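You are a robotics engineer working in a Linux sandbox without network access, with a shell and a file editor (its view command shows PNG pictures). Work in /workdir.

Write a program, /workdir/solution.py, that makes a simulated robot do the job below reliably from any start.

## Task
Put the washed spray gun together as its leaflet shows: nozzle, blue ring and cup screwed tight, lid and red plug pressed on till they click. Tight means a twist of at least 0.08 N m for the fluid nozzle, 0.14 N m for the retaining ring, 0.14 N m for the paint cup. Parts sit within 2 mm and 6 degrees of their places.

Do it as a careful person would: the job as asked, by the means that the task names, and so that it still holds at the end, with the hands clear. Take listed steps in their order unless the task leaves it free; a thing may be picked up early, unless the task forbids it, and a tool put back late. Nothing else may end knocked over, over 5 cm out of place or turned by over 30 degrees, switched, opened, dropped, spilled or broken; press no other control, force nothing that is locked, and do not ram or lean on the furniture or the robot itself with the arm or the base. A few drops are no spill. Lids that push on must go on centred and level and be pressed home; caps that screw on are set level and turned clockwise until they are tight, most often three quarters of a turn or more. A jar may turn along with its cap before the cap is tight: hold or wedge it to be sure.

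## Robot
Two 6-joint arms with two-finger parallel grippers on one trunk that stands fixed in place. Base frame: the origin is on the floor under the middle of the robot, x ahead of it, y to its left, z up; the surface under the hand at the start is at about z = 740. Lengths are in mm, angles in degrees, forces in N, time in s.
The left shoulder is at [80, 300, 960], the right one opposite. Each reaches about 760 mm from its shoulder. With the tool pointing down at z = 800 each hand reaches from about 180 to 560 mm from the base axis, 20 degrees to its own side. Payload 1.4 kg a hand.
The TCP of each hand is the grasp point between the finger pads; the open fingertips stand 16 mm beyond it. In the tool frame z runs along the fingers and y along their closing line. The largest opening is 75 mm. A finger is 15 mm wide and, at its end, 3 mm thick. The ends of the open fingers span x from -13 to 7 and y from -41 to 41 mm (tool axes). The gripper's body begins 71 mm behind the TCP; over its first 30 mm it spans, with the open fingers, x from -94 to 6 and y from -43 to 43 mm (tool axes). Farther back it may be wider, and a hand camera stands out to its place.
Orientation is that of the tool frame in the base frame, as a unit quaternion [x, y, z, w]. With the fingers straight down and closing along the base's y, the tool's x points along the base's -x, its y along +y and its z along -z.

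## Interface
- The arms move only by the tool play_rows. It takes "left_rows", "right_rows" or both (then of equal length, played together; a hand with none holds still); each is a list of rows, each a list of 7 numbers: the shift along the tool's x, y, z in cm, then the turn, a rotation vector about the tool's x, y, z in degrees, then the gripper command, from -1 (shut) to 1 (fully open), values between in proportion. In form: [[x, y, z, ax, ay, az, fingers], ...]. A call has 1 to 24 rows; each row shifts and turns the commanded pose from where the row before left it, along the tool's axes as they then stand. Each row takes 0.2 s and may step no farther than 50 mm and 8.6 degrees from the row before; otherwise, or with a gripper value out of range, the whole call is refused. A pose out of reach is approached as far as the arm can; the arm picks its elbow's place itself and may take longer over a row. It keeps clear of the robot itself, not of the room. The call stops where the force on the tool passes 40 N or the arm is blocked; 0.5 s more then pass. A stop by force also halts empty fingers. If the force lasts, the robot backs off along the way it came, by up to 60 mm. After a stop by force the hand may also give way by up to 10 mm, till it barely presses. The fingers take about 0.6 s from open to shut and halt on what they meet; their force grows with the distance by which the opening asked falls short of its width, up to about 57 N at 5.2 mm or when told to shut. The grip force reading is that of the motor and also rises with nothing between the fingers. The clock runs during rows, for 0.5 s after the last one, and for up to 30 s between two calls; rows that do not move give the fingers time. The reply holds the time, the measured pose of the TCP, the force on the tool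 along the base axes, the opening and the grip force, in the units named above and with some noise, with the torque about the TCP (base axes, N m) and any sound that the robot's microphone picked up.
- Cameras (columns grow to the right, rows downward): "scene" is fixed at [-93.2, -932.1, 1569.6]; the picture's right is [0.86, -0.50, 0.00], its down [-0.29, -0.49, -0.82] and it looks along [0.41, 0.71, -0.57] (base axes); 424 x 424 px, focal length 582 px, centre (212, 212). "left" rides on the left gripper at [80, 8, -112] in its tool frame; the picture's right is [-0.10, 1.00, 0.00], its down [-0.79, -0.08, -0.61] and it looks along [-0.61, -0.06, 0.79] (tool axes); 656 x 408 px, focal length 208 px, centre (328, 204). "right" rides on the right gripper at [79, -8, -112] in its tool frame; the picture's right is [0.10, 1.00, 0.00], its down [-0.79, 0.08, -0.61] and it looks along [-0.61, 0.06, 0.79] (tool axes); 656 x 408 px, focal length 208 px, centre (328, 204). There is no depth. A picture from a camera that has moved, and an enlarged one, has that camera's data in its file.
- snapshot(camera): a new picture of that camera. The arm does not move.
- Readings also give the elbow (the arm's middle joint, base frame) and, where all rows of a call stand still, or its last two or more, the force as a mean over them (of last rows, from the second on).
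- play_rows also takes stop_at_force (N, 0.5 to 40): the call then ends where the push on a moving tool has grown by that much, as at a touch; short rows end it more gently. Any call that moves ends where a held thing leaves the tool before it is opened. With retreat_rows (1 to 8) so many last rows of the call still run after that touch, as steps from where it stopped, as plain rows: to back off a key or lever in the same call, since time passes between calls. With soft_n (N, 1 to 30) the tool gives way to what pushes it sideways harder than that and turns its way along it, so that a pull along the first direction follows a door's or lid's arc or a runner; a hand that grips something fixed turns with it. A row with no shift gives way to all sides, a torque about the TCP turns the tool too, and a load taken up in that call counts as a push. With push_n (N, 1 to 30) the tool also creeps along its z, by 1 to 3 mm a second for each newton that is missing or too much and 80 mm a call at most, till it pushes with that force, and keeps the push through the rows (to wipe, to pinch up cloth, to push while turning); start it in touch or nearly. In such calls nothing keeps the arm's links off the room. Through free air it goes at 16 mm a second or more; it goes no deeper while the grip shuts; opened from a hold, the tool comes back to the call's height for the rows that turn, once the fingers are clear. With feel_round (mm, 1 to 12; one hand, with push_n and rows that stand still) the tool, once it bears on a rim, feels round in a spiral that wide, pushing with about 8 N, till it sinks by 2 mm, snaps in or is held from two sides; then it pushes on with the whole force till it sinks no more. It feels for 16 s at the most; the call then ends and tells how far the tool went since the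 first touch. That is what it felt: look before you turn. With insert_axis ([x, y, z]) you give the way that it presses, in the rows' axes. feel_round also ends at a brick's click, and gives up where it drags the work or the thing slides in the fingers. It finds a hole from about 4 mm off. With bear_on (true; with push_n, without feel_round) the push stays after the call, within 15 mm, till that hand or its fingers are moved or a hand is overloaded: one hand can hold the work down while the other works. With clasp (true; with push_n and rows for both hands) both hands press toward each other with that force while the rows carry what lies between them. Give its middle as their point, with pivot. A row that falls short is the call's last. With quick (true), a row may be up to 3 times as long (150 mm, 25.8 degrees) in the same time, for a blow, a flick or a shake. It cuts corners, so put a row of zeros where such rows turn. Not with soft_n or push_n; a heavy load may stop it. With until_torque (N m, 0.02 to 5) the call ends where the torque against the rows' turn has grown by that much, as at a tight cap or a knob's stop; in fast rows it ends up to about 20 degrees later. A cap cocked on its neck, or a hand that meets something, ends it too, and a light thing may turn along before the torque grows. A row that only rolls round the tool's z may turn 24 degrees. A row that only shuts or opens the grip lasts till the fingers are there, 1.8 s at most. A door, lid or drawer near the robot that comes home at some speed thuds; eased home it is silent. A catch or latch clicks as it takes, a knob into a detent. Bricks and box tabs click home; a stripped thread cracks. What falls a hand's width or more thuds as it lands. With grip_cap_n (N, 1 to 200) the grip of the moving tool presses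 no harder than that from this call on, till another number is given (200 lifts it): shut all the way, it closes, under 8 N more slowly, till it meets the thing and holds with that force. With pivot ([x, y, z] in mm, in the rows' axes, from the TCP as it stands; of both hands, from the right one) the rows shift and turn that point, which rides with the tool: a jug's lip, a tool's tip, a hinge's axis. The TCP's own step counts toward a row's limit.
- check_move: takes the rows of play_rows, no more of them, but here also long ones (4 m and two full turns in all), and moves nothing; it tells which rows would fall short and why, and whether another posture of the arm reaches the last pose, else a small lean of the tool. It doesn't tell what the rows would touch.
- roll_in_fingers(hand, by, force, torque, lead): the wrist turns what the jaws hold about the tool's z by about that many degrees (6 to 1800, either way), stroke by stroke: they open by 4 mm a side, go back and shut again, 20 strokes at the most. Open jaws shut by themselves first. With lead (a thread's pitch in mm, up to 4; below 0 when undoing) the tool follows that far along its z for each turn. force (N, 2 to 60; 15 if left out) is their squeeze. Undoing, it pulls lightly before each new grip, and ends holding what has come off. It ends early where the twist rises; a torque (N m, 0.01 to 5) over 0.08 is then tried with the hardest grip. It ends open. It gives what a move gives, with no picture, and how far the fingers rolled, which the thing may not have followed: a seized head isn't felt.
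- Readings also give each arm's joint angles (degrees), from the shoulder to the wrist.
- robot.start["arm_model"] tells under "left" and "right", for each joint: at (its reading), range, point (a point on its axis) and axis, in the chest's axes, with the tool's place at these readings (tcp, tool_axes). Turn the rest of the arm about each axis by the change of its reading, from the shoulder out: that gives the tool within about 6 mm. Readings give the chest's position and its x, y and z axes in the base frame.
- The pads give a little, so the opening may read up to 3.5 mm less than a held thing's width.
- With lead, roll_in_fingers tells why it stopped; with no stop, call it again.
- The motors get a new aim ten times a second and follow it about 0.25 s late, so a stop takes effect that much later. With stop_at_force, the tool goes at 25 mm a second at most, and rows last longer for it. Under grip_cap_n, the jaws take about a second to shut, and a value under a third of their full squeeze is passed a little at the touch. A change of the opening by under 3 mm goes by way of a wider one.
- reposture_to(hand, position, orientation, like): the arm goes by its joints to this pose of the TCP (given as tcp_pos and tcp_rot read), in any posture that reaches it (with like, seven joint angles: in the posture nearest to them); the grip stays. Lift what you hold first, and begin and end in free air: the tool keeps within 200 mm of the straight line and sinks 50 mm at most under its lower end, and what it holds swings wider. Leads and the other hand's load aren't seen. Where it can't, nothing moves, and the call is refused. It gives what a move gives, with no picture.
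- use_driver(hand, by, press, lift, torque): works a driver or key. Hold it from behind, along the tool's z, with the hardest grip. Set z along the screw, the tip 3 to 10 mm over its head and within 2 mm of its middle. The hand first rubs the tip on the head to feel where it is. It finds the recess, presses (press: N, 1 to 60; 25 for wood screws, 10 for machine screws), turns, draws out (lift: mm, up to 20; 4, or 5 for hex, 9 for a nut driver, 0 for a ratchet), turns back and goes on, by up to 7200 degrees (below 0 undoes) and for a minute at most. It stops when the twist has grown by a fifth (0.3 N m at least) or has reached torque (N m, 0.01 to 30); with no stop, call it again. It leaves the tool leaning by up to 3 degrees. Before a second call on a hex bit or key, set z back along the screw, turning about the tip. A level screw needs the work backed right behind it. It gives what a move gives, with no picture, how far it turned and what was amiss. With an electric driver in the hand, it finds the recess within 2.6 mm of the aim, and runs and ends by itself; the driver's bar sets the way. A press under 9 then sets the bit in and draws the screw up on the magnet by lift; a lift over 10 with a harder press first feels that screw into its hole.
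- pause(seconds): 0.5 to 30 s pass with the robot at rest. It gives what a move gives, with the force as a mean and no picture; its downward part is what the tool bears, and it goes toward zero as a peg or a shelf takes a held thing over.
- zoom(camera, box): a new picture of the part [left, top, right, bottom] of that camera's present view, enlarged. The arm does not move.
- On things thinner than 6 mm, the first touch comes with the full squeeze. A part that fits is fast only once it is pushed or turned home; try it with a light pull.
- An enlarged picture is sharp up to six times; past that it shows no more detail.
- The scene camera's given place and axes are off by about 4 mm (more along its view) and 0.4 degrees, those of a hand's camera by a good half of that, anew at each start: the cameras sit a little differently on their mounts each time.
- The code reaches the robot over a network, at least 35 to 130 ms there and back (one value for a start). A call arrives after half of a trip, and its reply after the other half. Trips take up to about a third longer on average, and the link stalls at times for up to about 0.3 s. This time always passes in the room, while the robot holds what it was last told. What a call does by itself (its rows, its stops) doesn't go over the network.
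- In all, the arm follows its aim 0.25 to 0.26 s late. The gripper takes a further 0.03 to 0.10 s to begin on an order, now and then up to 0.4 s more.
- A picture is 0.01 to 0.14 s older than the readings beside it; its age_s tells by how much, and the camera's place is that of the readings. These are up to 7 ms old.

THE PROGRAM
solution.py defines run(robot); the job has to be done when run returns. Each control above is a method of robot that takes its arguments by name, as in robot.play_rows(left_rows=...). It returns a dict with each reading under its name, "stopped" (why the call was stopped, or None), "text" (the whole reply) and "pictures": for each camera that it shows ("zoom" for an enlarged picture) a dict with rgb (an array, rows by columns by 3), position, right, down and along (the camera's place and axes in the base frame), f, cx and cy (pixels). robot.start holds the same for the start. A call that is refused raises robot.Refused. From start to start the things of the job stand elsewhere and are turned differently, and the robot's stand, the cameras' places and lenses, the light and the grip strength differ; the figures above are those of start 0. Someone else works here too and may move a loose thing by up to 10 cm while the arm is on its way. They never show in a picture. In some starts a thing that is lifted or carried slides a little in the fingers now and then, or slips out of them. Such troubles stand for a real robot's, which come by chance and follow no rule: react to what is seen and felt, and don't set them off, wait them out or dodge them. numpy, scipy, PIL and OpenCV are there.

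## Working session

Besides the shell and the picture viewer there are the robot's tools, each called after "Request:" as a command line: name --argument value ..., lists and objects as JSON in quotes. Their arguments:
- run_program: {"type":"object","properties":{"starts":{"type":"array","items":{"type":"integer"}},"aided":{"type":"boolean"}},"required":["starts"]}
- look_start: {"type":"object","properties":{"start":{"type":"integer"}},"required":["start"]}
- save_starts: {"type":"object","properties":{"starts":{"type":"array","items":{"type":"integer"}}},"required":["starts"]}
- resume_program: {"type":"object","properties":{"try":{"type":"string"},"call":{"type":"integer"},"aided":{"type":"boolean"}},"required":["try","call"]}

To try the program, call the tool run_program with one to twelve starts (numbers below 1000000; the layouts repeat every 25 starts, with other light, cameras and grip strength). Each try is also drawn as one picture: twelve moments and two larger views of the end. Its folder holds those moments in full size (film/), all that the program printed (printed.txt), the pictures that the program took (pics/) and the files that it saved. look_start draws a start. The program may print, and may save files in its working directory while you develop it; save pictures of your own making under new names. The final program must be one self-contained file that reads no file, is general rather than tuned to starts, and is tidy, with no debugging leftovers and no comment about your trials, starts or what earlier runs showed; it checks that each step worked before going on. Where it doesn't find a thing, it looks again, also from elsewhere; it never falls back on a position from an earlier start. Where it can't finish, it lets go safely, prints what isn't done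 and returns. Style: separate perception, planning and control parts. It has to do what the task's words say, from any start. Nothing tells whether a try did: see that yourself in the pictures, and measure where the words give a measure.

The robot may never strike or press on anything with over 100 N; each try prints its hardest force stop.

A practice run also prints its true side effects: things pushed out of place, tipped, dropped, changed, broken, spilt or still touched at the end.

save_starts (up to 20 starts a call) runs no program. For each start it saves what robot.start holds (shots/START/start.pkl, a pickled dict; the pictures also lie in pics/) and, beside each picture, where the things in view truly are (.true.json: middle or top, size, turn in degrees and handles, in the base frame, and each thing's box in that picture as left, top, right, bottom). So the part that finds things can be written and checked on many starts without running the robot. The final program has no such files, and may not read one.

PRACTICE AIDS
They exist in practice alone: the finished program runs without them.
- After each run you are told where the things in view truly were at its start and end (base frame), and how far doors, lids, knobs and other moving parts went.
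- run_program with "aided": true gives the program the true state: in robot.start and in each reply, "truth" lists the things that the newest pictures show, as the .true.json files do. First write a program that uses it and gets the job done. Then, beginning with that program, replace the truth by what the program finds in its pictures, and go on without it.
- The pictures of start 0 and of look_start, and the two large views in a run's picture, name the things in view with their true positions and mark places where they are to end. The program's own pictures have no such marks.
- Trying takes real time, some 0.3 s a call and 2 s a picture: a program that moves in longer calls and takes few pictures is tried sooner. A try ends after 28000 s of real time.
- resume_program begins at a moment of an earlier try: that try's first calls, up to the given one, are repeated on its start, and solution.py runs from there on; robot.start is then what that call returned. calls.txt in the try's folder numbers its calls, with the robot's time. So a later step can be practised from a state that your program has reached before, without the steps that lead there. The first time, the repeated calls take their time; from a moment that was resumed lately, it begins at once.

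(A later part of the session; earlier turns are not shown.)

```bash
cd /workdir && cat src/k_plan.py
```

```text
# =====================================================================================
# Planning: what is in the way
# =====================================================================================

@dataclass
class Obstacle:
    """A box, or with `round` a cylinder about its z, grown by `pad`."""
    pose: Pose
    half: tuple
    pad: float = 0.0
    round: bool = False


def rod(a, b, radius):
    along = unit(np.subtract(b, a) + 1e-6)
    across = unit(np.cross(along, [0.6, 0.48, 0.64]))
    axes = np.array([across, np.cross(along, across), along]).T
    return Obstacle(Pose(np.add(a, b) / 2, axes), (0, 0, np.linalg.norm(np.subtract(b, a)) / 2), radius)


def drum(frame, radius, low, high):
    return Obstacle(frame @ upright([0, 0, (low + high) / 2]), (radius, radius, (high - low) / 2), round=True)


def block(frame, x, y, z):
    return Obstacle(frame @ upright(np.mean([x, y, z], axis=1)), np.ptp([x, y, z], axis=1) / 2)


class Room:
    """A set of obstacles that tells the distance to the nearest."""

    def __init__(self, obstacles):
        self.places = np.array([o.pose.p for o in obstacles])[:, None]
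        self.axes = np.array([o.pose.R for o in obstacles])
        self.halves = np.array([o.half for o in obstacles], float)[:, None]
        self.pads = np.array([o.pad for o in obstacles])[:, None]
        self.round = np.array([o.round for o in obstacles])

    def distance(self, points):
        local = np.abs((points - self.places) @ self.axes)
        local[self.round, :, 0] = np.hypot(local[self.round, :, 0], local[self.round, :, 1])
        local[self.round, :, 1] = 0
        beyond = local - self.halves
        return (np.linalg.norm(np.maximum(beyond, 0), axis=2) + np.minimum(beyond.max(2), 0) - self.pads).min(0)


def gun_obstacles(gun):
    """gun: the frame at the top of the head, with x toward the handle."""
    aside, height = INLET_FROM_HEAD
    inlet = gun @ upright([-aside, 0, height])
    handle = gun @ Pose(np.array([71.5, 0, -112.5]), turn([0, 14.4, 0]))
    rods = [((128, 0, -125), (148, 0, -130), 8), ((15, 0, -52), (92, 0, -65), 10), ((-15, 0, -76), (-aside, 0, -76), 11),
            ((0, -28, -103), (0, 28, -103), 11)]
    return ([drum(gun, 7, -21, 0), drum(gun, 18, -145, -20.7), drum(inlet, 7, -13, 0), drum(inlet, 11, -35, -12),
             block(handle, (-59, 59), (-12, 12), (-16, 16)),
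             block(gun, (50, 90), (-28, 28), (-181, -96)), block(gun, (-32, 112), (-42, 42), (-181, -174))]
            + [rod(gun.out(a), gun.out(b), radius) for a, b, radius in rods])


def body_obstacle(body):
    return drum(body.pose, body.shape.radius, body.shape.bottom, body.shape.top)


CAMERA_BALL = (np.array([75.0, 0.0, -121.0]), 25.0)


def arm_obstacles(arm, q):
    """One arm as it stands in the way of the other, with the berth that the robot keeps between them."""
    tool, joints = arm.model.tool(q), arm.model.joints(q)
    wide = arm.opening / 2
    solids = [rod(joints[1], joints[2], 50), rod(joints[2], joints[3], 45), rod(joints[3], joints[4], 42),
              rod(joints[4], tool.out([-44, 0, -110]), 42), block(tool, (-94, 8), (-wide - 40, wide + 40), (-101, -50)),
              block(tool, (-60, 7), (-wide - 25, wide + 25), (-50, -20)), block(tool, (-25, 7), (-wide - 10, wide + 10), (-20, 16)),
              rod(tool.out([0, 0, -120]), tool.out(CAMERA_BALL[0]), CAMERA_BALL[1] + 8)]
    return [replace(solid, pad=solid.pad + 25) for solid in solids]


def strung(a, b, count):
    return np.linspace(np.array(a, float), np.array(b, float), count)


def finger_points(opening):
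    """Points on the edges of the fingers, in the tool frame."""
    edges = [strung(a, b, 5) for solid in hand_solids(opening)[:4] for a, b in zip(solid[:4], solid[4:])]
    return np.vstack(edges)


def bulk_balls(model, q):
    """Balls that cover the arm and the hand, but for the fingers."""
    tool, joints = model.tool(q), model.joints(q)
    plate = [(x, y, -85) for x in (-80, -44, -8) for y in (-31, 0, 31)]
    groups = [(tool.out(plate), 22), (tool.out(strung((10, 0, -120), (60, 0, -120), 3)), 18), (tool.out([CAMERA_BALL[0]]), CAMERA_BALL[1]),
              (strung(tool.out([-44, 0, -120]), joints[4], 3), 40), (strung(joints[4], joints[3], 3), 42), (strung(joints[3], joints[2], 7), 45)]
    return np.vstack([g for g, _ in groups]), np.concatenate([np.full(len(g), radius) for g, radius in groups])


def load_points(body):
    """Points round a held body, in its pose's parent frame."""
    angles = np.radians(np.arange(0, 360, 30))
    heights = np.linspace(0, body.shape.top, 4)
    return body.pose.out([(body.shape.radius * np.cos(a), body.shape.radius * np.sin(a), z) for a in angles for z in heights])


# =====================================================================================
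# Planning: grasps, viewpoints and paths
# =====================================================================================

FINGER_GAP = 6.0        # between each open finger and the part, where there is room
LEANS = range(10, 56, 5)


@dataclass
class Grasp:
    body: Body          # the part, as it was seen
    pose: Pose          # of the tool on it
    width: float
    opening: float
    lift: np.ndarray    # the way from there into free air
    put: float = 0.0    # the hand's heading at the gun
    span: tuple = ()    # the headings that it can have there; none if the grasp only serves to move the part

    def on(self, body):
        """The tool's pose on the part as it is seen now."""
        if body.lies:
            twist = wrap(bearing(body.axis) - bearing(self.body.axis)) * (not body.on_head)
        else:
            twist = wrap(body.yaw - self.body.yaw, 60) * (body.shape.period == 60)
        return self.pose.turned(UP * twist, self.body.middle).shifted(body.middle - self.body.middle)


def grasp_pose(part, foot, heading, lean):
    """The tool's pose that holds the upright part, whose lowest point is at foot, between the fingertips."""
    axes = tool_axes(heading, lean)
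    short = np.interp(lean, (12, 37, 60, 85), (5, 0, 0, -5))
    return Pose(foot + part.pinch * UP - short * level_way(heading) - axes @ FINGER_CORNER, axes)


def kept_over(floor, pose):
    """The tool's pose, raised as far as its fingers need to clear the floor."""
    return pose.shifted(UP * max(floor + 1 - pose.out(finger_points(0))[:, 2].min(), 0))


def fitting_holds(part, body, facing, lean):
    """Poses of the tool in which it holds the part so that this stands upright when the hand has that lean."""
    if body.lies:
        headings = [bearing(body.axis)]
    else:
        headings = facing + (wrap(body.yaw - facing, 60) + np.array([-60, 0, 60]) if part.by_flats else np.arange(-110, 111, 10))
    poses = [grasp_pose(part, body.pose.p, heading, lean).turned(swing(UP, body.axis), body.pose.p) for heading in headings]
    return [kept_over(body.lowest, pose) for pose in poses] if body.lies else poses


def moving_holds(part, body, facing):
    """Further holds that serve to move the part, as (the tool's pose, the width between the fingers, a cost).

    The fingers may stop short of the middle of a part, and take a lying one by its ends.
    """
    if not body.lies:
        high, width = replace(part, pinch=part.highest_pinch), 2 * part.shape.radius if part.by_flats else part.width
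        return [(grasp_pose(high, body.pose.p - short * width * level_way(heading), heading, lean).turned(swing(UP, body.axis), body.pose.p), width, 10 * short)
                for lean in (0, 15, 30, 40, 45, 50, 53, 56, 58) for heading in facing + np.arange(-110, 111, 10) for short in (0, 0.07, 0.14, 0.2)]
    across, by_ends = (body.pose.out([0, 0, part.pinch + 3]), part.width, 0), (body.middle, part.shape.top, 1)
    if body.on_head:
        ways = [(heading, across) for heading in facing + np.arange(-100, 101, 20)]
    else:
        ways = zip(bearing(body.axis) + np.array([0, 180, 90, -90]), [across] * 2 + [by_ends] * 2 * (part.shape.top < 60))
    holds = []
    for (heading, (point, width, cost)), lean in itertools.product(ways, (-42, -34, *range(-20, 51, 10))):
        axes = tool_axes(heading, lean)
        holds.append((kept_over(body.lowest, Pose(point - axes @ [0, 0, 11], axes)), width, cost + 3 * (body.on_head and lean > -30)))
    return holds


def free_spots(bench, name, shoulder):
    """Places on the table with room round them for a hand and the named part, the handiest first."""
    spots = np.array([(x, y, bench.table + 5) for x in range(330, 601, 30) for y in range(-360, 361, 30)])
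    room = Room(bench.things(name)).distance(spots)
    merit = np.minimum(room, 80) - 0.2 * np.abs(np.linalg.norm((spots - shoulder)[:, :2], axis=1) - 400)
    return [spots[n] - 5 * UP for n in np.argsort(-merit) if room[n] > 40][:6]


class Planner:
    """Judges the poses of one arm among obstacles."""
    BERTH = 16.0        # kept on the way

    def __init__(self, arm, obstacles, tried=()):
        self.arm, self.model, self.room = arm, arm.model, Room(obstacles)
        self.shoulder, self.opening, self.load = arm.chain.shoulder, arm.opening, arm.load
        self.tried = tried      # poses of the tool in grasps that came to nothing

    def angles(self, pose):
        """Joint angles for a pose, or None."""
        facing = self.facing(pose.p)
        q = self.model.motor_angles(pose, np.array([-facing, 25, 90, 30, 90, 0.6 * wrap(tool_heading(pose) - facing)]))
        return q if q is not None and self.arm.chain.margin(q) > 3 and self.model.bend(q) > 32 else None

    def clearances(self, q, opening, load=None, graze=0.0):
        """How far the fingers, with what they hold, and the rest of the arm stay from everything.

        The ends of the fingers count as `graze` higher than they are, where they are meant to come near what is below.
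        """
        tool = self.model.tool(q)
        tips = tool.out(finger_points(opening) if load is None else np.vstack([finger_points(opening), load_points(load)]))
        tips[:, 2] = np.maximum(tips[:, 2], tips[:, 2].min() + graze)
        centres, radii = bulk_balls(self.model, q)
        gaps = self.room.distance(np.vstack([tips, centres]))
        return gaps[:len(tips)].min(), (gaps[len(tips):] - radii).min()

    def clearance(self, q):
        return min(self.clearances(q, self.opening, self.load))

    def cost(self, pose, opening, tip_room=6.0):
        """Low for a pose well within reach and well clear; infinite for one that cannot be had."""
        q = self.angles(pose)
        if q is None:
            return np.inf
        tips, bulk = self.clearances(q, opening, graze=4.0)
        if tips < tip_room / 3 or bulk < 4:
            return np.inf
        tight = [1 - self.arm.chain.margin(q) / 20, 1 - (self.model.bend(q) - 32) / 30, 1 - tips / tip_room, 1 - bulk / 25]
        return float((np.maximum(tight, 0) ** 2).sum())

    def facing(self, point):
        return bearing(point - self.shoulder)

    def is_free(self, start, goal):
        """Whether the straight way between two postures keeps its berth, or near its ends what they have."""
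        tools = [self.arm.chain.pose(q) for q in (start, goal)]
        length = np.linalg.norm(tools[1].p - tools[0].p) + 3 * np.abs(goal - start).max()
        first, last = (min(gap, 0.7 * gap) for gap in map(self.clearance, (start, goal)))
        return all(self.clearance(start + t * (goal - start)) >= min(self.BERTH, first + 0.06 * t * length, last + 0.06 * (1 - t) * length)
                   for t in np.linspace(0, 1, int(length / 20) + 3)[1:-1])

    def path(self, goal, start=None):
        """Joint angles to pass on a free way to the goal, ending with it; or None."""
        ends = [self.arm.q if start is None else start, goal]
        if any(end is None for end in ends) or self.clearance(goal) < 1:
            return None
        if self.is_free(*ends):
            return [goal]
        stops = np.array(ends + [self.rest_angles()] + [q for end in ends for q in self.retreats(end)])
        lengths = np.abs(stops[:, None] - stops).max(2) + 5
        is_free = functools.lru_cache(None)(lambda a, b: self.is_free(stops[a], stops[b]))
        while (onward := dijkstra(lengths, indices=1, return_predecessors=True)[1])[0] >= 0:
            way = [0]
            while way[-1] != 1:
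                way.append(onward[way[-1]])
            blocked = next((leg for leg in zip(way, way[1:]) if not is_free(*sorted(leg))), None)
            if blocked is None:
                return list(stops[way[1:]])
            lengths[blocked] = lengths[blocked[::-1]] = np.inf
        return None

    def retreats(self, q):
        """Postures that lead away from this one: small steps toward more room while it is tight, then free air above and around."""
        def shifted(shifts):
            tool = self.model.tool(q)
            return [near for near in (self.angles(tool.shifted(shift)) for shift in shifts) if near is not None]

        def merit(near):
            return min(self.clearance(near), 2 * self.BERTH) + 0.1 * self.model.tool(near).p[2]
        steps, facing = [], self.facing(self.model.tool(q).p)
        while self.clearance(q) < self.BERTH + 4 and len(steps) < 8:
            around = [UP * up + level_way(way) * 12 for up in (0, 20) for way in range(0, 360, 45)] + [20 * UP]
            best = max((near for near in shifted(around) if self.is_free(q, near)), key=merit, default=q)
            if merit(best) < merit(q) + 0.5:
                break
            steps.append(q := best)
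        backs = [0 * UP] + [-far * level_way(facing + aside) for far, aside in ((25, 0), (70, 0), (130, 0), (70, 50), (70, -50), (70, 90), (70, -90))]
        shifts = [UP * up + back for up in (20, 55, 110, 180, 260) for back in backs]
        return steps + [far for far in shifted(shifts) if self.clearance(far) > self.BERTH]

    def paces(self, path):
        """How far the tool may go in a row on each leg of a path; the arm cuts corners, so less where it is tight."""
        gaps = np.array([self.clearance(q) for q in [self.arm.q] + path])
        return np.clip(2.5 * np.minimum(gaps[1:], gaps[:-1]), 15, 40)

    def leads_out(self, grasp):
        """Whether there is a free way between this grasp and the open, even with the part between the open fingers."""
        loaded = copy.copy(self)
        loaded.opening, loaded.load = grasp.opening, Body(grasp.body.shape, grasp.pose.inverse() @ grasp.body.pose)
        return loaded.path(self.rest_angles(), self.angles(grasp.pose.shifted(grasp.lift))) is not None

    def rest_angles(self):
        side = SIDE[self.arm.hand]
        return self.angles(Pose(np.array([300, side * 340, 1000.0]), tool_axes(side * 5, 30)))

    def blockage(self, eye, body):
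        """Zero where the eye has a free sight of the body; it grows as obstacles come between."""
        way = unit(eye - body.middle)
        line = strung(body.middle + way * (body.shape.reach + 20), eye - way * 50, 20)
        return max(0.0, 1 - self.room.distance(line).min() / min(body.shape.radius + 6, 20))

    def viewpoint(self, point, headings, elevations, distances, dislike):
        """Joint angles from which the camera sees the point below its fingers, or None. dislike: a cost for each place of the camera."""
        best, best_cost = None, np.inf
        for heading, elevation, distance in itertools.product(headings, elevations, distances):
            eye = point - distance * (level_way(heading) * np.cos(elevation * RAD) - UP * np.sin(elevation * RAD))
            for below in (22, 32, 12):
                cost = dislike(eye) + distance / 500 + abs(below - 22) / 100
                if cost < best_cost:
                    axes = tool_axes(heading, 52.4 - elevation + below)
                    pose = Pose(eye - axes @ self.model.mount().p, axes)
                    cost += self.cost(pose, self.opening, tip_room=40)
                    if cost < best_cost:
                        best, best_cost = pose, cost
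        return None if best is None else self.angles(best)

    def turning_span(self, part, foot, lean, rise):
        """The widest run of headings in which the hand can hold the part at this place and rise from it, and the cost of each."""
        headings = self.facing(foot) + np.arange(-70, 71, 10)
        poses = [grasp_pose(part, foot, heading, lean) for heading in headings]
        costs = np.array([np.inf if self.angles(pose.shifted(rise * UP)) is None else self.cost(pose, part.width + 2 * FINGER_GAP) for pose in poses])
        runs = [list(run) for good, run in itertools.groupby(range(len(costs)), lambda n: costs[n] < 0.45) if good]
        run = max(runs, key=len, default=[])
        return headings[run], costs[run]

    def best_turning(self, part, foot, rise):
        """The lean at which the hand can turn the part farthest at this place, and the lowest and highest heading; or None."""
        spans = [(lean, self.turning_span(part, foot, lean, rise)[0]) for lean in LEANS]
        lean, span = max(spans, key=lambda pair: min(len(pair[1]), 14) - abs(pair[0] - 28) / 15)
        return (lean, span[0], span[-1]) if len(span) > 3 else None

    def approach(self, body, pose, width, gap):
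        """The cost of taking the body in this pose and lifting it clear, and the grasp; or None."""
        opening, heading = width + 2 * gap, tool_heading(pose)
        cost = self.cost(pose, opening, gap) + (wrap(heading - self.facing(pose.p)) / 200) ** 2
        rise, back = 2 * body.middle[2] - body.lowest + 25 - pose.out(FINGER_CORNER)[2], -level_way(heading)
        lifts = [rise * UP, rise * (UP + 0.6 * back), 18 * UP + (body.shape.radius + 35) * back]
        for rank, lift in enumerate(lifts if np.isfinite(cost) else ()):
            worst = max(self.cost(pose.shifted(lift * share), opening, gap) for share in (0.25, 0.5, 1))
            if np.isfinite(worst):
                cost += min(self.blockage(pose.out(self.model.mount().p) + lift / 2, body), 1)
                cost += sum(0.4 for other in self.tried if np.linalg.norm(rotvec(other.R @ pose.R.T)) < 15)
                return cost + worst / 2 + 0.15 * rank ** 2, Grasp(body, pose, width, opening, lift)
        return None

    def best_first(self, takes):
        """Of these (cost, grasp), the best few that the hand can get to."""
        return filter(self.leads_out, [grasp for _, grasp in sorted(takes, key=lambda take: take[0])[:8]])

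    def fitting_grasp(self, part, body, seat, rise, yaw, gap):
        """The best way to take the part and bring it to a seat, or None. yaw: how it should stand there, or None."""
        found = []
        for lean in range(50, 96, 5) if body.lies else LEANS:
            takes = [self.approach(body, pose, part.width, gap) for pose in fitting_holds(part, body, self.facing(body.middle), lean)]
            span, costs = self.turning_span(part, seat, lean, rise) if any(takes) else ((), ())
            if len(span) < (3 if part.fit == "screw" else 1):
                continue
            middle = (span[0] + span[-1]) / 2
            for cost, grasp in filter(None, takes):
                wanted = middle if yaw is None or body.lies else middle + wrap(tool_heading(grasp.pose) + yaw - body.yaw - middle, 180)
                put = float(np.clip(wanted, span[0], span[-1]))
                cost += ((lean - 30) / 50) ** 2 + np.interp(put, span, costs)
                cost += ((put - middle) / 70) ** 2 + (put != wanted) + max(0, 1 - np.ptp(span) / 70)
                found.append((cost, replace(grasp, put=put, span=(span[0], span[-1]))))
        return next(self.best_first(found), None)

    def moving_grasps(self, part, body, gap):
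        """The ways to take the part that only serve to move it, the best first."""
        return self.best_first([(take[0] + cost, take[1]) for pose, width, cost in moving_holds(part, body, self.facing(body.middle))
                                if (take := self.approach(body, pose, width, gap))])

    def new_places(self, grasp, spots):
        """The same grasp at those of these spots where the hand can leave the part. One on its head is laid on its side, if it can be."""
        body, pose, ahead = grasp.body, grasp.pose, level_way(tool_heading(grasp.pose))
        if body.on_head and pose.R[:, 2] @ ahead < -0.5:
            body, pose = body.turned(swing(body.axis, ahead)), pose.turned(swing(body.axis, ahead), body.middle)
        heading = bearing(body.axis) if body.lies and not body.on_head else tool_heading(pose)
        lowest = body.lowest + pose.p[2] - kept_over(body.lowest, pose).p[2]
        for spot, aside in itertools.product(spots, (0, 40, -40, 80, -80, 105, -105)):
            twist, shift = UP * wrap(self.facing(spot) + aside - heading), spot - [*body.middle[:2], lowest]
            if take := self.approach(body.turned(twist).shifted(shift), pose.turned(twist, body.middle).shifted(shift), grasp.width, FINGER_GAP):
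                yield take[1]
```

```bash
cd /workdir && cat src/m_control.py src/n_scout.py
```

```text
# =====================================================================================
# Control: one arm
# =====================================================================================

class Trouble(Exception):
    """A step did not go as it should."""


class Missing(Trouble):
    """A part is not on the gun where it should be."""

    def __init__(self, name):
        super().__init__(f"the {name} is not on the gun")
        self.name = name


def blend(a, b, t):
    return Pose(a.p + t * (b.p - a.p), turn(t * rotvec(b.R @ a.R.T)) @ a.R)


def eased(count):
    """Shares of a way, one for each row, that start and end gently."""
    speeds = np.minimum(1.0, np.minimum(np.arange(1, count + 1), np.arange(count, 0, -1)) / 2.5)
    return np.cumsum(speeds) / speeds.sum()


class Arm:
    """Moves one hand in true coordinates, and takes its pictures."""
    FULL_OPENING = 75.0
    FRICTION = np.array([0.06, 0.17, 0.1, 0.2, 0.15, 0.22])     # how far each joint trails its aim
    STRAY_STEP = 1.4
    GIVE = 0.17         # mm by which the hand is higher than it reads, for each newton that it bears down with

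    def __init__(self, robot, hand):
        self.robot, self.hand = robot, hand
        self.model = ArmModel(robot.start, hand)
        self.chain = self.model.chain
        self.q, self.slack = self.chain.at.copy(), np.zeros(6)
        self.read(robot.start)
        self.aim = self.q.copy()            # the joint angles that the last command asks for
        self.doubt = 1.0                    # how unsure that is, as a share of the scatter of one move
        self.learnt = np.zeros(6)           # by how much that has been corrected in all
        self.grip = 2 * self.opening / self.FULL_OPENING - 1
        self.load = None                    # the held body, in the tool's frame
        self.load_width = 0.0
        self.clicked = False                # whether something has snapped in, and not popped out since
        self.thudded = False                # whether something has been heard to fall

    def read(self, reply):
        read = Pose(np.array(reply[self.hand + "_tcp_pos"]), Rotation.from_quat(reply[self.hand + "_tcp_rot"]).as_matrix())
        coarse = np.array(reply[self.hand + "_joint angles"])[Chain.USED]
        q = self.chain.solve(read, coarse)
        self.moved_to(coarse if q is None else q)
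        self.opening = reply[self.hand + "_opening"]
        self.force = np.array(reply[self.hand + "_force"])
        self.torque = np.array(reply[self.hand + "_wrist_torque"])

    def moved_to(self, q):
        """Each link trails its motor within the joint's play."""
        self.slack = np.clip(self.slack - (q - self.q) / ArmModel.PRIOR[9], -1, 1)
        self.q = q

    @property
    def tool(self):
        return self.model.tool(self.q, self.slack)

    @property
    def give(self):
        return self.GIVE * max(self.force[2], 0)

    @property
    def held(self):
        return Body(self.load.shape, self.tool @ self.load.pose)

    @held.setter
    def held(self, body):
        self.load = Body(body.shape, self.tool.inverse() @ body.pose)

    def paced(self, aims):
        """The same way with more rows where they would be too long, or where the joints stray fast from their readings and so lag."""
        rows = []
        for a, b in zip([self.aim, *aims], aims):
            step, stray = self.chain.pose(a).inverse() @ self.chain.pose(b), np.abs(self.model.errors(b) - self.model.errors(a)).max()
            count = max(np.linalg.norm(step.p) / 46, np.linalg.norm(rotvec(step.R)) / 8.3, stray / self.STRAY_STEP)
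            rows += list(np.linspace(a, b, int(count) + 2)[1:])
        return rows

    def play(self, aims, rest=0, **options):
        """Commands these joint angles, a row each, and then rows that stand still. Returns why it stopped short, or None."""
        aims = self.paced(aims) + [None] * rest
        for first in range(0, len(aims), 24):
            rows, before = [], self.chain.pose(self.aim)
            for q in aims[first:first + 24]:
                row = np.zeros(6)
                if q is not None:       # the robot takes shifts to a tenth of a millimetre
                    step = before.inverse() @ self.chain.pose(q)
                    row = np.round(np.r_[step.p / 10, rotvec(step.R)], 2)
                    before, self.aim = before @ Pose(10 * row[:3], turn(row[3:])), q
                rows.append([*row.tolist(), float(np.clip(self.grip, -1, 1))])
            reply = self.robot.play_rows(**{self.hand + "_rows": rows}, **options)
            self.read(reply)
            self.thudded |= "thud" in str(reply.get("heard"))
            for sound in re.findall("snap|pop", str(reply.get("heard"))):
                self.clicked = sound == "snap"
            stopped = reply["stopped"] or next((line for line in reply["text"].splitlines() if "out of reach" in line), None)
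            exact = self.chain.solve(before, self.aim)
            if stopped or exact is None:
                self.aim, self.doubt = self.q.copy(), 2.0
            else:
                self.aim = exact
            if self.load and self.opening < self.load_width / 2:
                self.load = None
                raise Trouble("the part slipped out of the fingers")
            if stopped:
                return stopped
        return None

    def learn(self, expected, way):
        """Where the joints come to rest in free air tells what the command truly asks for."""
        self.doubt += 0.04 + np.abs(way).max() / 40
        gain = self.doubt / (1 + self.doubt)
        correction = gain * (self.q - expected)
        self.aim, self.learnt, self.doubt = self.aim + correction, self.learnt + correction, self.doubt * (1 - gain)

    def joint_rows(self, start, goal, step):
        for count in range(1, 200):
            aims = [start + t * (goal - start) for t in eased(count)]
            poses = [self.chain.pose(q) for q in [start] + aims]
            if all(np.linalg.norm(b.p - a.p) <= step and np.linalg.norm(rotvec(b.R @ a.R.T)) <= step * 3 / 16 for a, b in zip(poses, poses[1:])):
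                return aims

    def go_joints(self, path, paces, rest=0):
        """A move through free air by way of these joint angles, with rows as long as the paces at most."""
        way = path[-1] - ([self.q] + path)[-2]
        corners = [self.aim] + path[:-1] + [path[-1] + np.sign(way) * self.FRICTION]
        stopped = self.play([q for leg in zip(corners, corners[1:], paces) for q in self.joint_rows(*leg)], rest)
        if not stopped:
            self.learn(path[-1], way)
        return stopped

    def reaches(self, pose):
        q = self.model.motor_angles(pose, self.q)
        return q is not None and self.chain.margin(q) > 2 and self.model.bend(q) > 29

    def angles_for(self, goal, guess=None):
        """The motor angles for a true pose that is approached from where the arm stands."""
        q = self.model.motor_angles(goal, self.q if guess is None else guess, self.slack)
        if q is None or self.chain.margin(q) < 1.5:
            raise Trouble("a pose is out of reach")
        slack = np.where(np.abs(q - self.q) > 0.03, -np.sign(q - self.q), self.slack)
        return q + self.model.errors(q, self.slack) - self.model.errors(q, slack)

    def follow(self, poses, start=None, free=True, rest=0, **options):
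        """Takes the tool through true poses, a row each, leading each joint by its friction."""
        aims, first = [], self.q if start is None else self.angles_for(start)
        before = first
        for pose in poses:
            q = self.angles_for(pose, before)
            aims.append(q + np.clip(4 * (q - before) / max(np.abs(q - before).max(), 0.2), -1, 1) * self.FRICTION)
            before = q
        stopped = self.play(aims, rest, **options)
        if free and not stopped:
            self.learn(before, before - first)
        return stopped

    def go_line(self, goal, speed=100.0, start=None, **options):
        """A straight move at about this speed (mm a second)."""
        start = start or self.tool
        count = max(np.linalg.norm(goal.p - start.p) / (0.2 * speed), np.linalg.norm(rotvec(goal.R @ start.R.T)) / 6)
        return self.follow([blend(start, goal, t) for t in eased(int(np.ceil(count + 1.5)))], start, **options)

    def raised(self, height):
        """The tool's pose at this height over where it is; where that is out of reach, also drawn back."""
        for slant in (0.0, 0.4, 0.8, 1.5):
            goal = self.tool.shifted(height * (UP - slant * level_way(tool_heading(self.tool))))
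            if self.reaches(goal):
                break
        return goal

    def lift(self, height, speed=40.0):
        self.go_line(self.raised(height), speed)

    def touch_down(self, goal):
        """Lowers the tool step by step to the goal, or till it bears on something."""
        left, behind = self.tool.p[2] + self.give - goal.p[2], 0.0
        while left > 0 and (self.force[2] < 4.5 or behind < 1.2):
            start, left = goal.shifted(UP * left), max(left - 2.5, 0)
            stopped = self.go_line(goal.shifted(UP * left), 10, start=start, free=False, stop_at_force=15)
            behind = self.tool.p[2] + self.give - goal.p[2] - left
            if stopped and behind > 2:
                return

    def ease_off(self):
        """Stops bearing down."""
        for _ in range(3):
            if self.force[2] > 4:
                self.follow([self.tool.shifted(UP * self.give)], free=False)

    def feel_way(self, goal, force=15.0):
        """A slow straight move that gives up where it meets something. Friction alone can stop it once."""
        if all(self.go_line(goal, 25, stop_at_force=force) for _ in range(3)):
            raise Trouble("something is in the hand's way")

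    def go_round(self, start, point, angle, sink=0.0, step=6.0, **options):
        """Turns the tool from the start pose about the upright through a point, sinking as it goes, as far as it reaches."""
        poses = [start.turned(UP * angle * t, point).shifted(-UP * sink * t) for t in eased(int(np.ceil(abs(angle) / step + 1.5)))]
        return self.follow(list(itertools.takewhile(self.reaches, poses)), start, **options)

    def settle(self, goal, point=FINGER_CORNER, across=0.6, height=1.0, tries=10):
        """Brings a point of the tool to its place in the goal pose; each move scatters, so it may take several. Returns the miss."""
        learnt, misses = self.learnt, []
        while True:
            miss = goal.out(point) - self.tool.out(point)
            twist = np.linalg.norm(rotvec(goal.R @ self.tool.R.T))
            if np.hypot(*miss[:2]) < across and abs(miss[2]) < height and twist < 1:
                return miss
            misses.append(miss)
            lasting = len(misses) > 3 and np.linalg.norm(np.mean(misses[-3:], 0)) > 1.3
            bears = self.force[2] > 10 and miss[2] < 0
            if bears or len(misses) > tries:
                if bears or lasting:        # something holds the tool back, so its misses have told nothing of the command
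                    self.aim, self.learnt = self.aim - (self.learnt - learnt), learnt
                return miss
            self.doubt += 0.4 * lasting
            if max(np.linalg.norm(miss), twist) > 4:
                self.go_line(goal, 25)
            else:
                self.follow([goal])

    def feel_in(self, force):
        """Lets the held part, which bears on a rim, feel its way down."""
        stopped = self.play([], rest=3, push_n=force, feel_round=3, insert_axis=(self.chain.pose(self.q).R.T @ -UP).tolist())
        self.aim, self.doubt = self.q.copy(), 2.0
        for depth in (1.5, 3, 4.5):     # a search that runs out leaves the command far astray; only a stop sets it right
            stopped = stopped or self.follow([self.tool.shifted(-UP * depth)], free=False, stop_at_force=0.5)

    def set_opening(self, opening):
        self.grip, self.load = float(np.clip(2 * opening / self.FULL_OPENING - 1, -1, 1)), None
        self.play([], rest=2, grip_cap_n=200)

    def squeeze(self, force):
        self.grip = -1.0
        self.play([], rest=2, grip_cap_n=force)

    def grip_part(self, part, force):
        self.squeeze(force)
        if not -4.5 < self.opening - part.width < 3.5:
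            raise Trouble(f"the fingers did not get the {part.name}")

    def take(self, part, body):
        """Shuts the fingers on a part, which they draw to their middle."""
        self.grip_part(part, part.squeeze)
        self.held, self.load_width = body, self.opening
        self.load = self.load.shifted(-self.load.middle * [0, 1, 0])

    def picture(self, box=None):
        """A view from the hand's camera, enlarged to the box if one is given."""
        if box is None:
            picture = self.robot.snapshot(camera=self.hand)["pictures"][self.hand]
        else:
            picture = self.robot.zoom(camera=self.hand, box=[int(round(v)) for v in box])["pictures"]["zoom"]
        q = self.chain.solve(camera_pose(picture) @ self.model.given_mount.inverse(), self.q)
        if q is not None:
            self.moved_to(q)
        return self.view(picture)

    def view(self, picture):
        tool = self.tool
        return View(np.asarray(picture["rgb"]), picture["f"], np.array([picture["cx"], picture["cy"]]) - 0.5, self.hand,
                    self.q.copy(), self.slack.copy(), self.opening, tool, tool @ self.model.mount())

    def wide_view(self):
        """What the camera would take in as it stands, without a new picture."""
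        return self.view(self.robot.start["pictures"][self.hand])

    def picture_of(self, point, radius):
        """An enlarged view of the ball round a point."""
        wide = self.wide_view()
        height, width = wide.rgb.shape[:2]
        ball = point + radius * np.vstack([wide.camera.R.T, -wide.camera.R.T])
        pixels = wide.project(ball)[0]
        low, high = pixels.min(0), pixels.max(0)
        half = np.array([width, height]) / 2 * np.clip(((high - low) / [width, height]).max(), 1 / 6, 0.98)
        middle = np.clip((low + high) / 2, half, [width, height] - half)
        return self.picture([*(middle - half), *(middle + half)])


class Mover:
    """Takes the two arms from place to place without touching anything."""

    def __init__(self, robot, bench):
        self.arms = [Arm(robot, hand) for hand in HANDS]
        self.bench = bench

    def other(self, arm):
        return self.arms[1 - self.arms.index(arm)]

    def nearest_first(self, point):
        return sorted(self.arms, key=lambda arm: np.linalg.norm(point - arm.chain.shoulder))

    def planner(self, arm, without=None):
        other = self.other(arm)
        load = [body_obstacle(other.held)] if other.load else []
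        return Planner(arm, self.bench.obstacles(without) + arm_obstacles(other, other.q) + load)

    def travel(self, arm, goal):
        """Takes the arm on a free way to a pose or to joint angles."""
< truncated lines 310-315 >
...a move was stopped")

    def rest(self, arm):
        arm.model.trim = np.zeros(3)
        q = self.planner(arm).rest_angles()
        if np.abs(q - arm.q).max() > 3:
            self.travel(arm, q)


# =====================================================================================
# Control: looking round
# =====================================================================================

SWEEP = (       # poses of the left hand, mirrored for the right: x, y, z, heading, lean, roll
    (330, 300, 960, -10, 45, 0), (370, 150, 1030, -25, 55, 50), (290, 130, 940, -5, 50, -50), (330, 140, 960, -5, 0, 0),
    (400, 60, 990, -10, 20, 0), (340, 80, 1040, -45, 45, 0), (490, 170, 970, -5, 15, 0), (540, 260, 1010, 0, 55, 25),
    (480, 340, 1000, -30, 40, -40), (450, 400, 1020, -35, 60, -20), (380, 270, 950, -50, 20, 20), (280, 250, 1060, 15, 40, -30))


class Scout:
    """Moves the cameras about to find things, and keeps the bench up to date."""

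    def __init__(self, mover, bench):
        self.mover, self.bench = mover, bench
        self.first_look = None  # the space over the table as the first survey saw it
        self.anchors = {}       # for a hand and a place on the gun: the joint angles and the trim at its last good look

    def sweep(self, shift):
        """Pictures of the bench from all round."""
        views = []
        for arm in self.mover.arms:
            side = SIDE[arm.hand]
            arm.set_opening(arm.FULL_OPENING)
            for x, y, z, heading, lean, roll in SWEEP:
                planner = self.mover.planner(arm)
                q = planner.angles(Pose((np.array([x, y, z]) + shift) * [1, side, 1], tool_axes(side * heading, lean, side * roll)))
                path = planner.path(q) if q is not None and planner.clearance(q) > 10 else None
                if path and not arm.go_joints(path, planner.paces(path), rest=2):
                    views.append(arm.picture())
            self.mover.rest(arm)
        return views

    def calibrate(self, views):
        """Learns from the views where the hands truly are, how the table lies and what stands tall on it."""
        bench, models = self.bench, {arm.hand: arm.model for arm in self.mover.arms}
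        sightings = match_tracks(views)
        if len(sightings) < 500:
            raise Trouble("the pictures show too little to go by")
        points = firm_points(views, sightings, *calibrate(models, views, sightings))
        bench.palettes = {hand: Palette([view for view in views if view.hand == hand], bench.table) for hand in HANDS}
        stand, bench.table = levelling(fit_table(views, bench.palettes, bench.table), np.array([450.0, 0.0]))
        for model in models.values():
            model.stand = stand
        for view in views:
            view.tool, view.camera = stand @ view.tool, stand @ view.camera
        bench.boards = find_boards(stand.out(points), bench.table)

    def survey(self, attempt):
        """Finds the gun, if it is not yet known, and all that stands on the table; at each attempt from other places."""
        bench, views = self.bench, self.sweep(min(attempt, 1) * 25 * level_way(140 * attempt))
        if not bench.palettes:
            self.calibrate(views)
        if not bench.places:
            self.find_gun(Volume(views, bench.palettes, bench.table, [HEAD_BLOB.colour, INLET_BLOB.colour], Grid(3), 190))
        self.find_parts(Volume(views, bench.palettes, bench.table, [*COLOURS, "table"], Grid(3), 111))

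    def find_gun(self, volume):
        shapes, (aside, higher) = {"head": HEAD, "inlet": INLET}, INLET_FROM_HEAD
        for _, *guesses in volume.gun_candidates():
            self.bench.places = {name: Body(shape, upright(guess)) for (name, shape), guess in zip(shapes.items(), guesses)}
            middle = np.mean(guesses, 0) - 15 * UP
            if all(self.aim_camera(arm, middle, (-10, 0, 10), (25, 35)) for arm in self.mover.arms):
                fits = {name: spot_place([arm.picture_of(body.middle, 42) for arm in self.mover.arms], body.shape, body.pose.p)
                        for name, body in self.bench.places.items()}
                apart = fits["inlet"].body.pose.p - fits["head"].body.pose.p
                if min(fit.support for fit in fits.values()) > FAIR_SUPPORT and np.hypot(np.hypot(*apart[:2]) - aside, apart[2] - higher) < 4:
                    self.bench.places = {name: fit.body for name, fit in fits.items()}
                    return
        self.bench.places = {}
        raise Trouble("the gun is not to be seen")

    def find_parts(self, volume):
        bench = self.bench
        fixed = volume.covered(gun_obstacles(bench.gun), 8) | volume.covered(bench.boards, 12, range(10, 300, 20)) | volume.unseen
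        bench.loose, bench.unknown = {name: body for name, body in bench.loose.items() if self.is_in_place(name)}, []
        guesses = self.guesses(volume, fixed)
        guessed = {name: Body(PARTS[name].shape, upright(places[0])) for name, places in guesses.items()}
        bench.loose.update(guessed)
        for name in sorted(guesses, key=lambda name: -guesses[name][0][1]):
            del bench.loose[name]
            body = self.find_part(PARTS[name], guesses[name])
            if body is None:
                bench.unknown.append(guessed[name])
                continue
            bench.loose[name] = body
            if in_holder(PARTS[name], body, bench.table):
                bench.holders[name] = disc([*body.pose.p[:2], bench.table], 15, PARTS[name].holder[1])
        bench.unknown = [a for a in bench.unknown if all(np.hypot(*(a.middle - b.middle)[:2]) > a.shape.radius + 25 for b in bench.bodies())]
        standing = [body_obstacle(body) for name, body in bench.loose.items() if not in_holder(PARTS[name], body, bench.table)]
        bench.clutter = volume.clutter(fixed | volume.covered(standing, 8, (4, 14, 24)), bench.holders.values())
        self.first_look = self.first_look or volume

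    def guesses(self, volume, fixed):
        """Places for each part that is missing, the likeliest first; those where something new has turned up come before all."""
        bench = self.bench
        known = volume.covered(map(body_obstacle, bench.loose.values()), 3)
        guesses = volume.guesses([part for name, part in PARTS.items() if name not in bench.loose and name not in bench.fitted], fixed | known)
        if self.first_look:
            gains = volume.gains(self.first_look)
            for name, places in guesses.items():
                places[:0] = [place for score, place in gains.candidates(PARTS[name].looks, known | volume.unseen, 3) if score > 0.04]
        return guesses

    def find_part(self, part, guesses):
        """The part as it rests near one of these places, or None."""
        fits = []
        for guess in guesses:
            fits += self.look_over(part, guess)
            if any(fit.support > GOOD_SUPPORT for fit in fits):
                break
        return max(fits, key=lambda fit: fit.support + 0.04 * (fit.body.tilt < 6)).body if fits else None

    def look_over(self, part, guess):
        """Fits of the part near a place, from more sides the less sure they are. Once work has begun, it may well have fallen over."""
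        bench, span = self.bench, 10 + part.shape.radius / 2
        trials = [Body(part.shape, upright([*guess[:2], bench.table + foot])) for foot in part.feet]
        views, standing, fallen = [], [], None
        while len(views) < 3 and (view := self.view_of(Body(part.shape, upright(guess)), span + 4, *views)):
            views.append(view)
            fits = [self.spot(view, part, trial, span) for trial in trials]
            standing.append(max(filter(None, fits), key=lambda fit: fit.support + 0.05 * (fit is fits[0]), default=None))
            if standing[-1] and standing[-1].support > GOOD_SUPPORT + 0.06 * bool(self.first_look and not part.flat):
                return standing[-1:]
            if len(views) > 1:
                fallen = spot_fallen(views, bench.palettes, part, trials[-1].pose.p, span, bench.bodies(part.name))
                if not fallen or fallen.support > GOOD_SUPPORT:
                    break
        return [fallen] * bool(fallen) + standing * all(standing)

    def find_again(self, name):
        """Looks for a loose part about where it was. Returns whether it is there."""
        body = self.find_part(PARTS[name], [self.bench.loose[name].middle - PARTS[name].shape.middle])
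        if body:
            self.bench.loose[name] = body
        return body is not None

    def spot(self, view, part, guess, span):
        return spot_part(view, self.bench.palettes[view.hand], part, guess, span, self.bench.table, self.bench.bodies(part.name))

    def is_in_place(self, name):
        """Whether a loose part still rests where it did; looked at from two sides if need be."""
        body, views = self.bench.loose[name], []
        while len(views) < 2 and (view := self.view_of(body, 6, *views)):
            if self.spot(view, PARTS[name], body, 6):
                return True
            views.append(view)
        return False

    def all_in_place(self, point):
        return all(self.is_in_place(name) for name, body in self.bench.loose.items() if np.linalg.norm(body.pose.p - point) < 200)

    def aim_camera(self, arm, point, asides, elevations, dislike=lambda eye: 0.0):
        """Sets a camera on a point, from about the side of its shoulder. Returns whether that could be done."""
        planner = self.mover.planner(arm)
        q = planner.viewpoint(point, planner.facing(point) + np.array(asides), elevations, (240, 280, 330, 390), dislike)
        path = planner.path(q)
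        if path is not None and np.abs(q - arm.q).max() > 3:
            arm.go_joints(path, planner.paces(path))
        return path is not None and np.abs(q - arm.q).max() < 10

    def view_of(self, body, span, *unlike):
        """An enlarged view of a body on the table, from another side than the views `unlike`; or None."""
        radius = body.shape.reach + span
        ball = body.middle + radius * np.vstack([np.eye(3), -np.eye(3)])
        for arm in self.mover.nearest_first(body.middle):
            sight, wide = Planner(arm, self.bench.obstacles()), arm.wide_view()

            def dislike(eye):
                line = body.middle - eye
                apart = min((angle_between(line, body.middle - view.camera.p) for view in unlike), default=90)
                if apart < 20:
                    return np.inf
                return 2 * sight.blockage(eye, body) + max(angle_between(line, -UP) - 50, 0) / 40 + max(42 - apart, 0) / 40
            line = body.middle - wide.camera.p
            if np.linalg.norm(line) > 360 or angle_between(line, -UP) < 25 or dislike(wide.camera.p) > 0.3 or not in_sight(wide, ball).all():
                self.mover.rest(self.mover.other(arm))
                if not self.aim_camera(arm, body.middle, (0, -20, 20, -40, 40), (45, 58, 33), dislike):
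                    continue
            return arm.picture_of(body.middle, radius)
        return None

    def face_gun(self, arm, point):
        """Sees to it that a hand's camera has a point of the gun well in view."""
        wide = arm.wide_view()
        line = point - wide.camera.p
        if np.linalg.norm(line) > 300 or angle_between(line, -UP) < 45 or not in_sight(wide, point + 15 * np.vstack([np.eye(3), -np.eye(3)])).all():
            self.mover.rest(self.mover.other(arm))
            if not self.aim_camera(arm, point, (-10, 0, 10), (25, 35)):
                raise Trouble("the hand finds no place to look from")

    def post_watcher(self, arm, point, apart=60):
        """Sets the other hand's camera where it sees the point from the side of this one's."""
        watcher, facing = self.mover.other(arm), bearing(point - arm.wide_view().camera.p)

        def dislike(eye):
            return ((abs(wrap(bearing(point - eye) - facing)) - apart) / 30) ** 2
        if watcher.opening > 10:
            watcher.set_opening(4)
        if not self.aim_camera(watcher, point, range(-50, 51, 10), (20, 30), dislike):
            raise Trouble("the other hand finds no place to look from")

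    def views_at_gun(self, arm, part, body):
        """Views from both hands of a body at the part's place, set right by that place; and what may hide the body."""
        place = self.bench.stack(part.place, part.name)
        beside = [self.bench.stack(name) for name in self.bench.places if name != part.place]
        heights = [b.pose.p[2] + z for b in (place, body) for z in (b.shape.bottom, b.shape.top)]
        middle = np.array([*place.pose.p[:2], (min(heights) + max(heights)) / 2])
        views = []
        for looker in (arm, self.mover.other(arm)):
            view, other = looker.picture_of(middle, np.ptp(heights) / 2 + 14), self.mover.other(looker)
            view.foreign = (other.tool, other.opening)
            self.set_right(looker, view, part.place, place, beside + [body.shifted(1.5 * UP)])
            views.append(view)
        return views, beside + [place]

    def set_right(self, arm, view, name, place, others):
        """Trims an arm, and its view, by a place on the gun; the less the arm has moved since it last saw that, the less it can be off."""
        last_q, trim = self.anchors.get((arm.hand, name), (None, np.zeros(3)))
        view.camera, view.tool = (pose.shifted(trim - arm.model.trim) for pose in (view.camera, view.tool))
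        moved = np.inf if last_q is None else np.abs(arm.q - last_q).max()
        shift = anchor(view, place, min(2 + moved / 12, 6), others) if moved > 0.2 else None
        if shift is not None:
            trim = trim + shift
            self.anchors[arm.hand, name] = arm.q, trim
        arm.model.trim = trim

    def find_held(self, arm, part):
        """Finds how the held part stands at the gun, and so how it lies in the fingers."""
        for apart in (None, 40, 80):
            if apart:
                self.post_watcher(arm, arm.held.pose.p, apart)
            views, others = self.views_at_gun(arm, part, arm.held)
            spins = arm.held.spins(10) if apart else arm.held.turns(UP, (-6, 6) if part.shape.period else ())
            fit = relate(views, arm.held.turns(arm.tool.R[:, 1], (0, -8, 8, -16, 16, -24, 24)) + spins, (10, 10, 12), others)
            if fit.support > FAIR_SUPPORT:
                arm.held = fit.body
                return
        raise Trouble(f"the {part.name} is not to be seen in the fingers")

    def find_fitted(self, arm, part, apart=60, surely=False):
        """The part as it stands free on the gun, or None. surely: it takes more to be believed."""
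        body = self.bench.fitted[part.name]
        self.post_watcher(arm, body.middle, apart)
        views, others = self.views_at_gun(arm, part, body)
        fit = relate(views, body.spins(), (3, 3, part.entry - part.seat + 2), others)
        return fit.body if fit.support > (GOOD_SUPPORT if surely else FAIR_SUPPORT) else None
```

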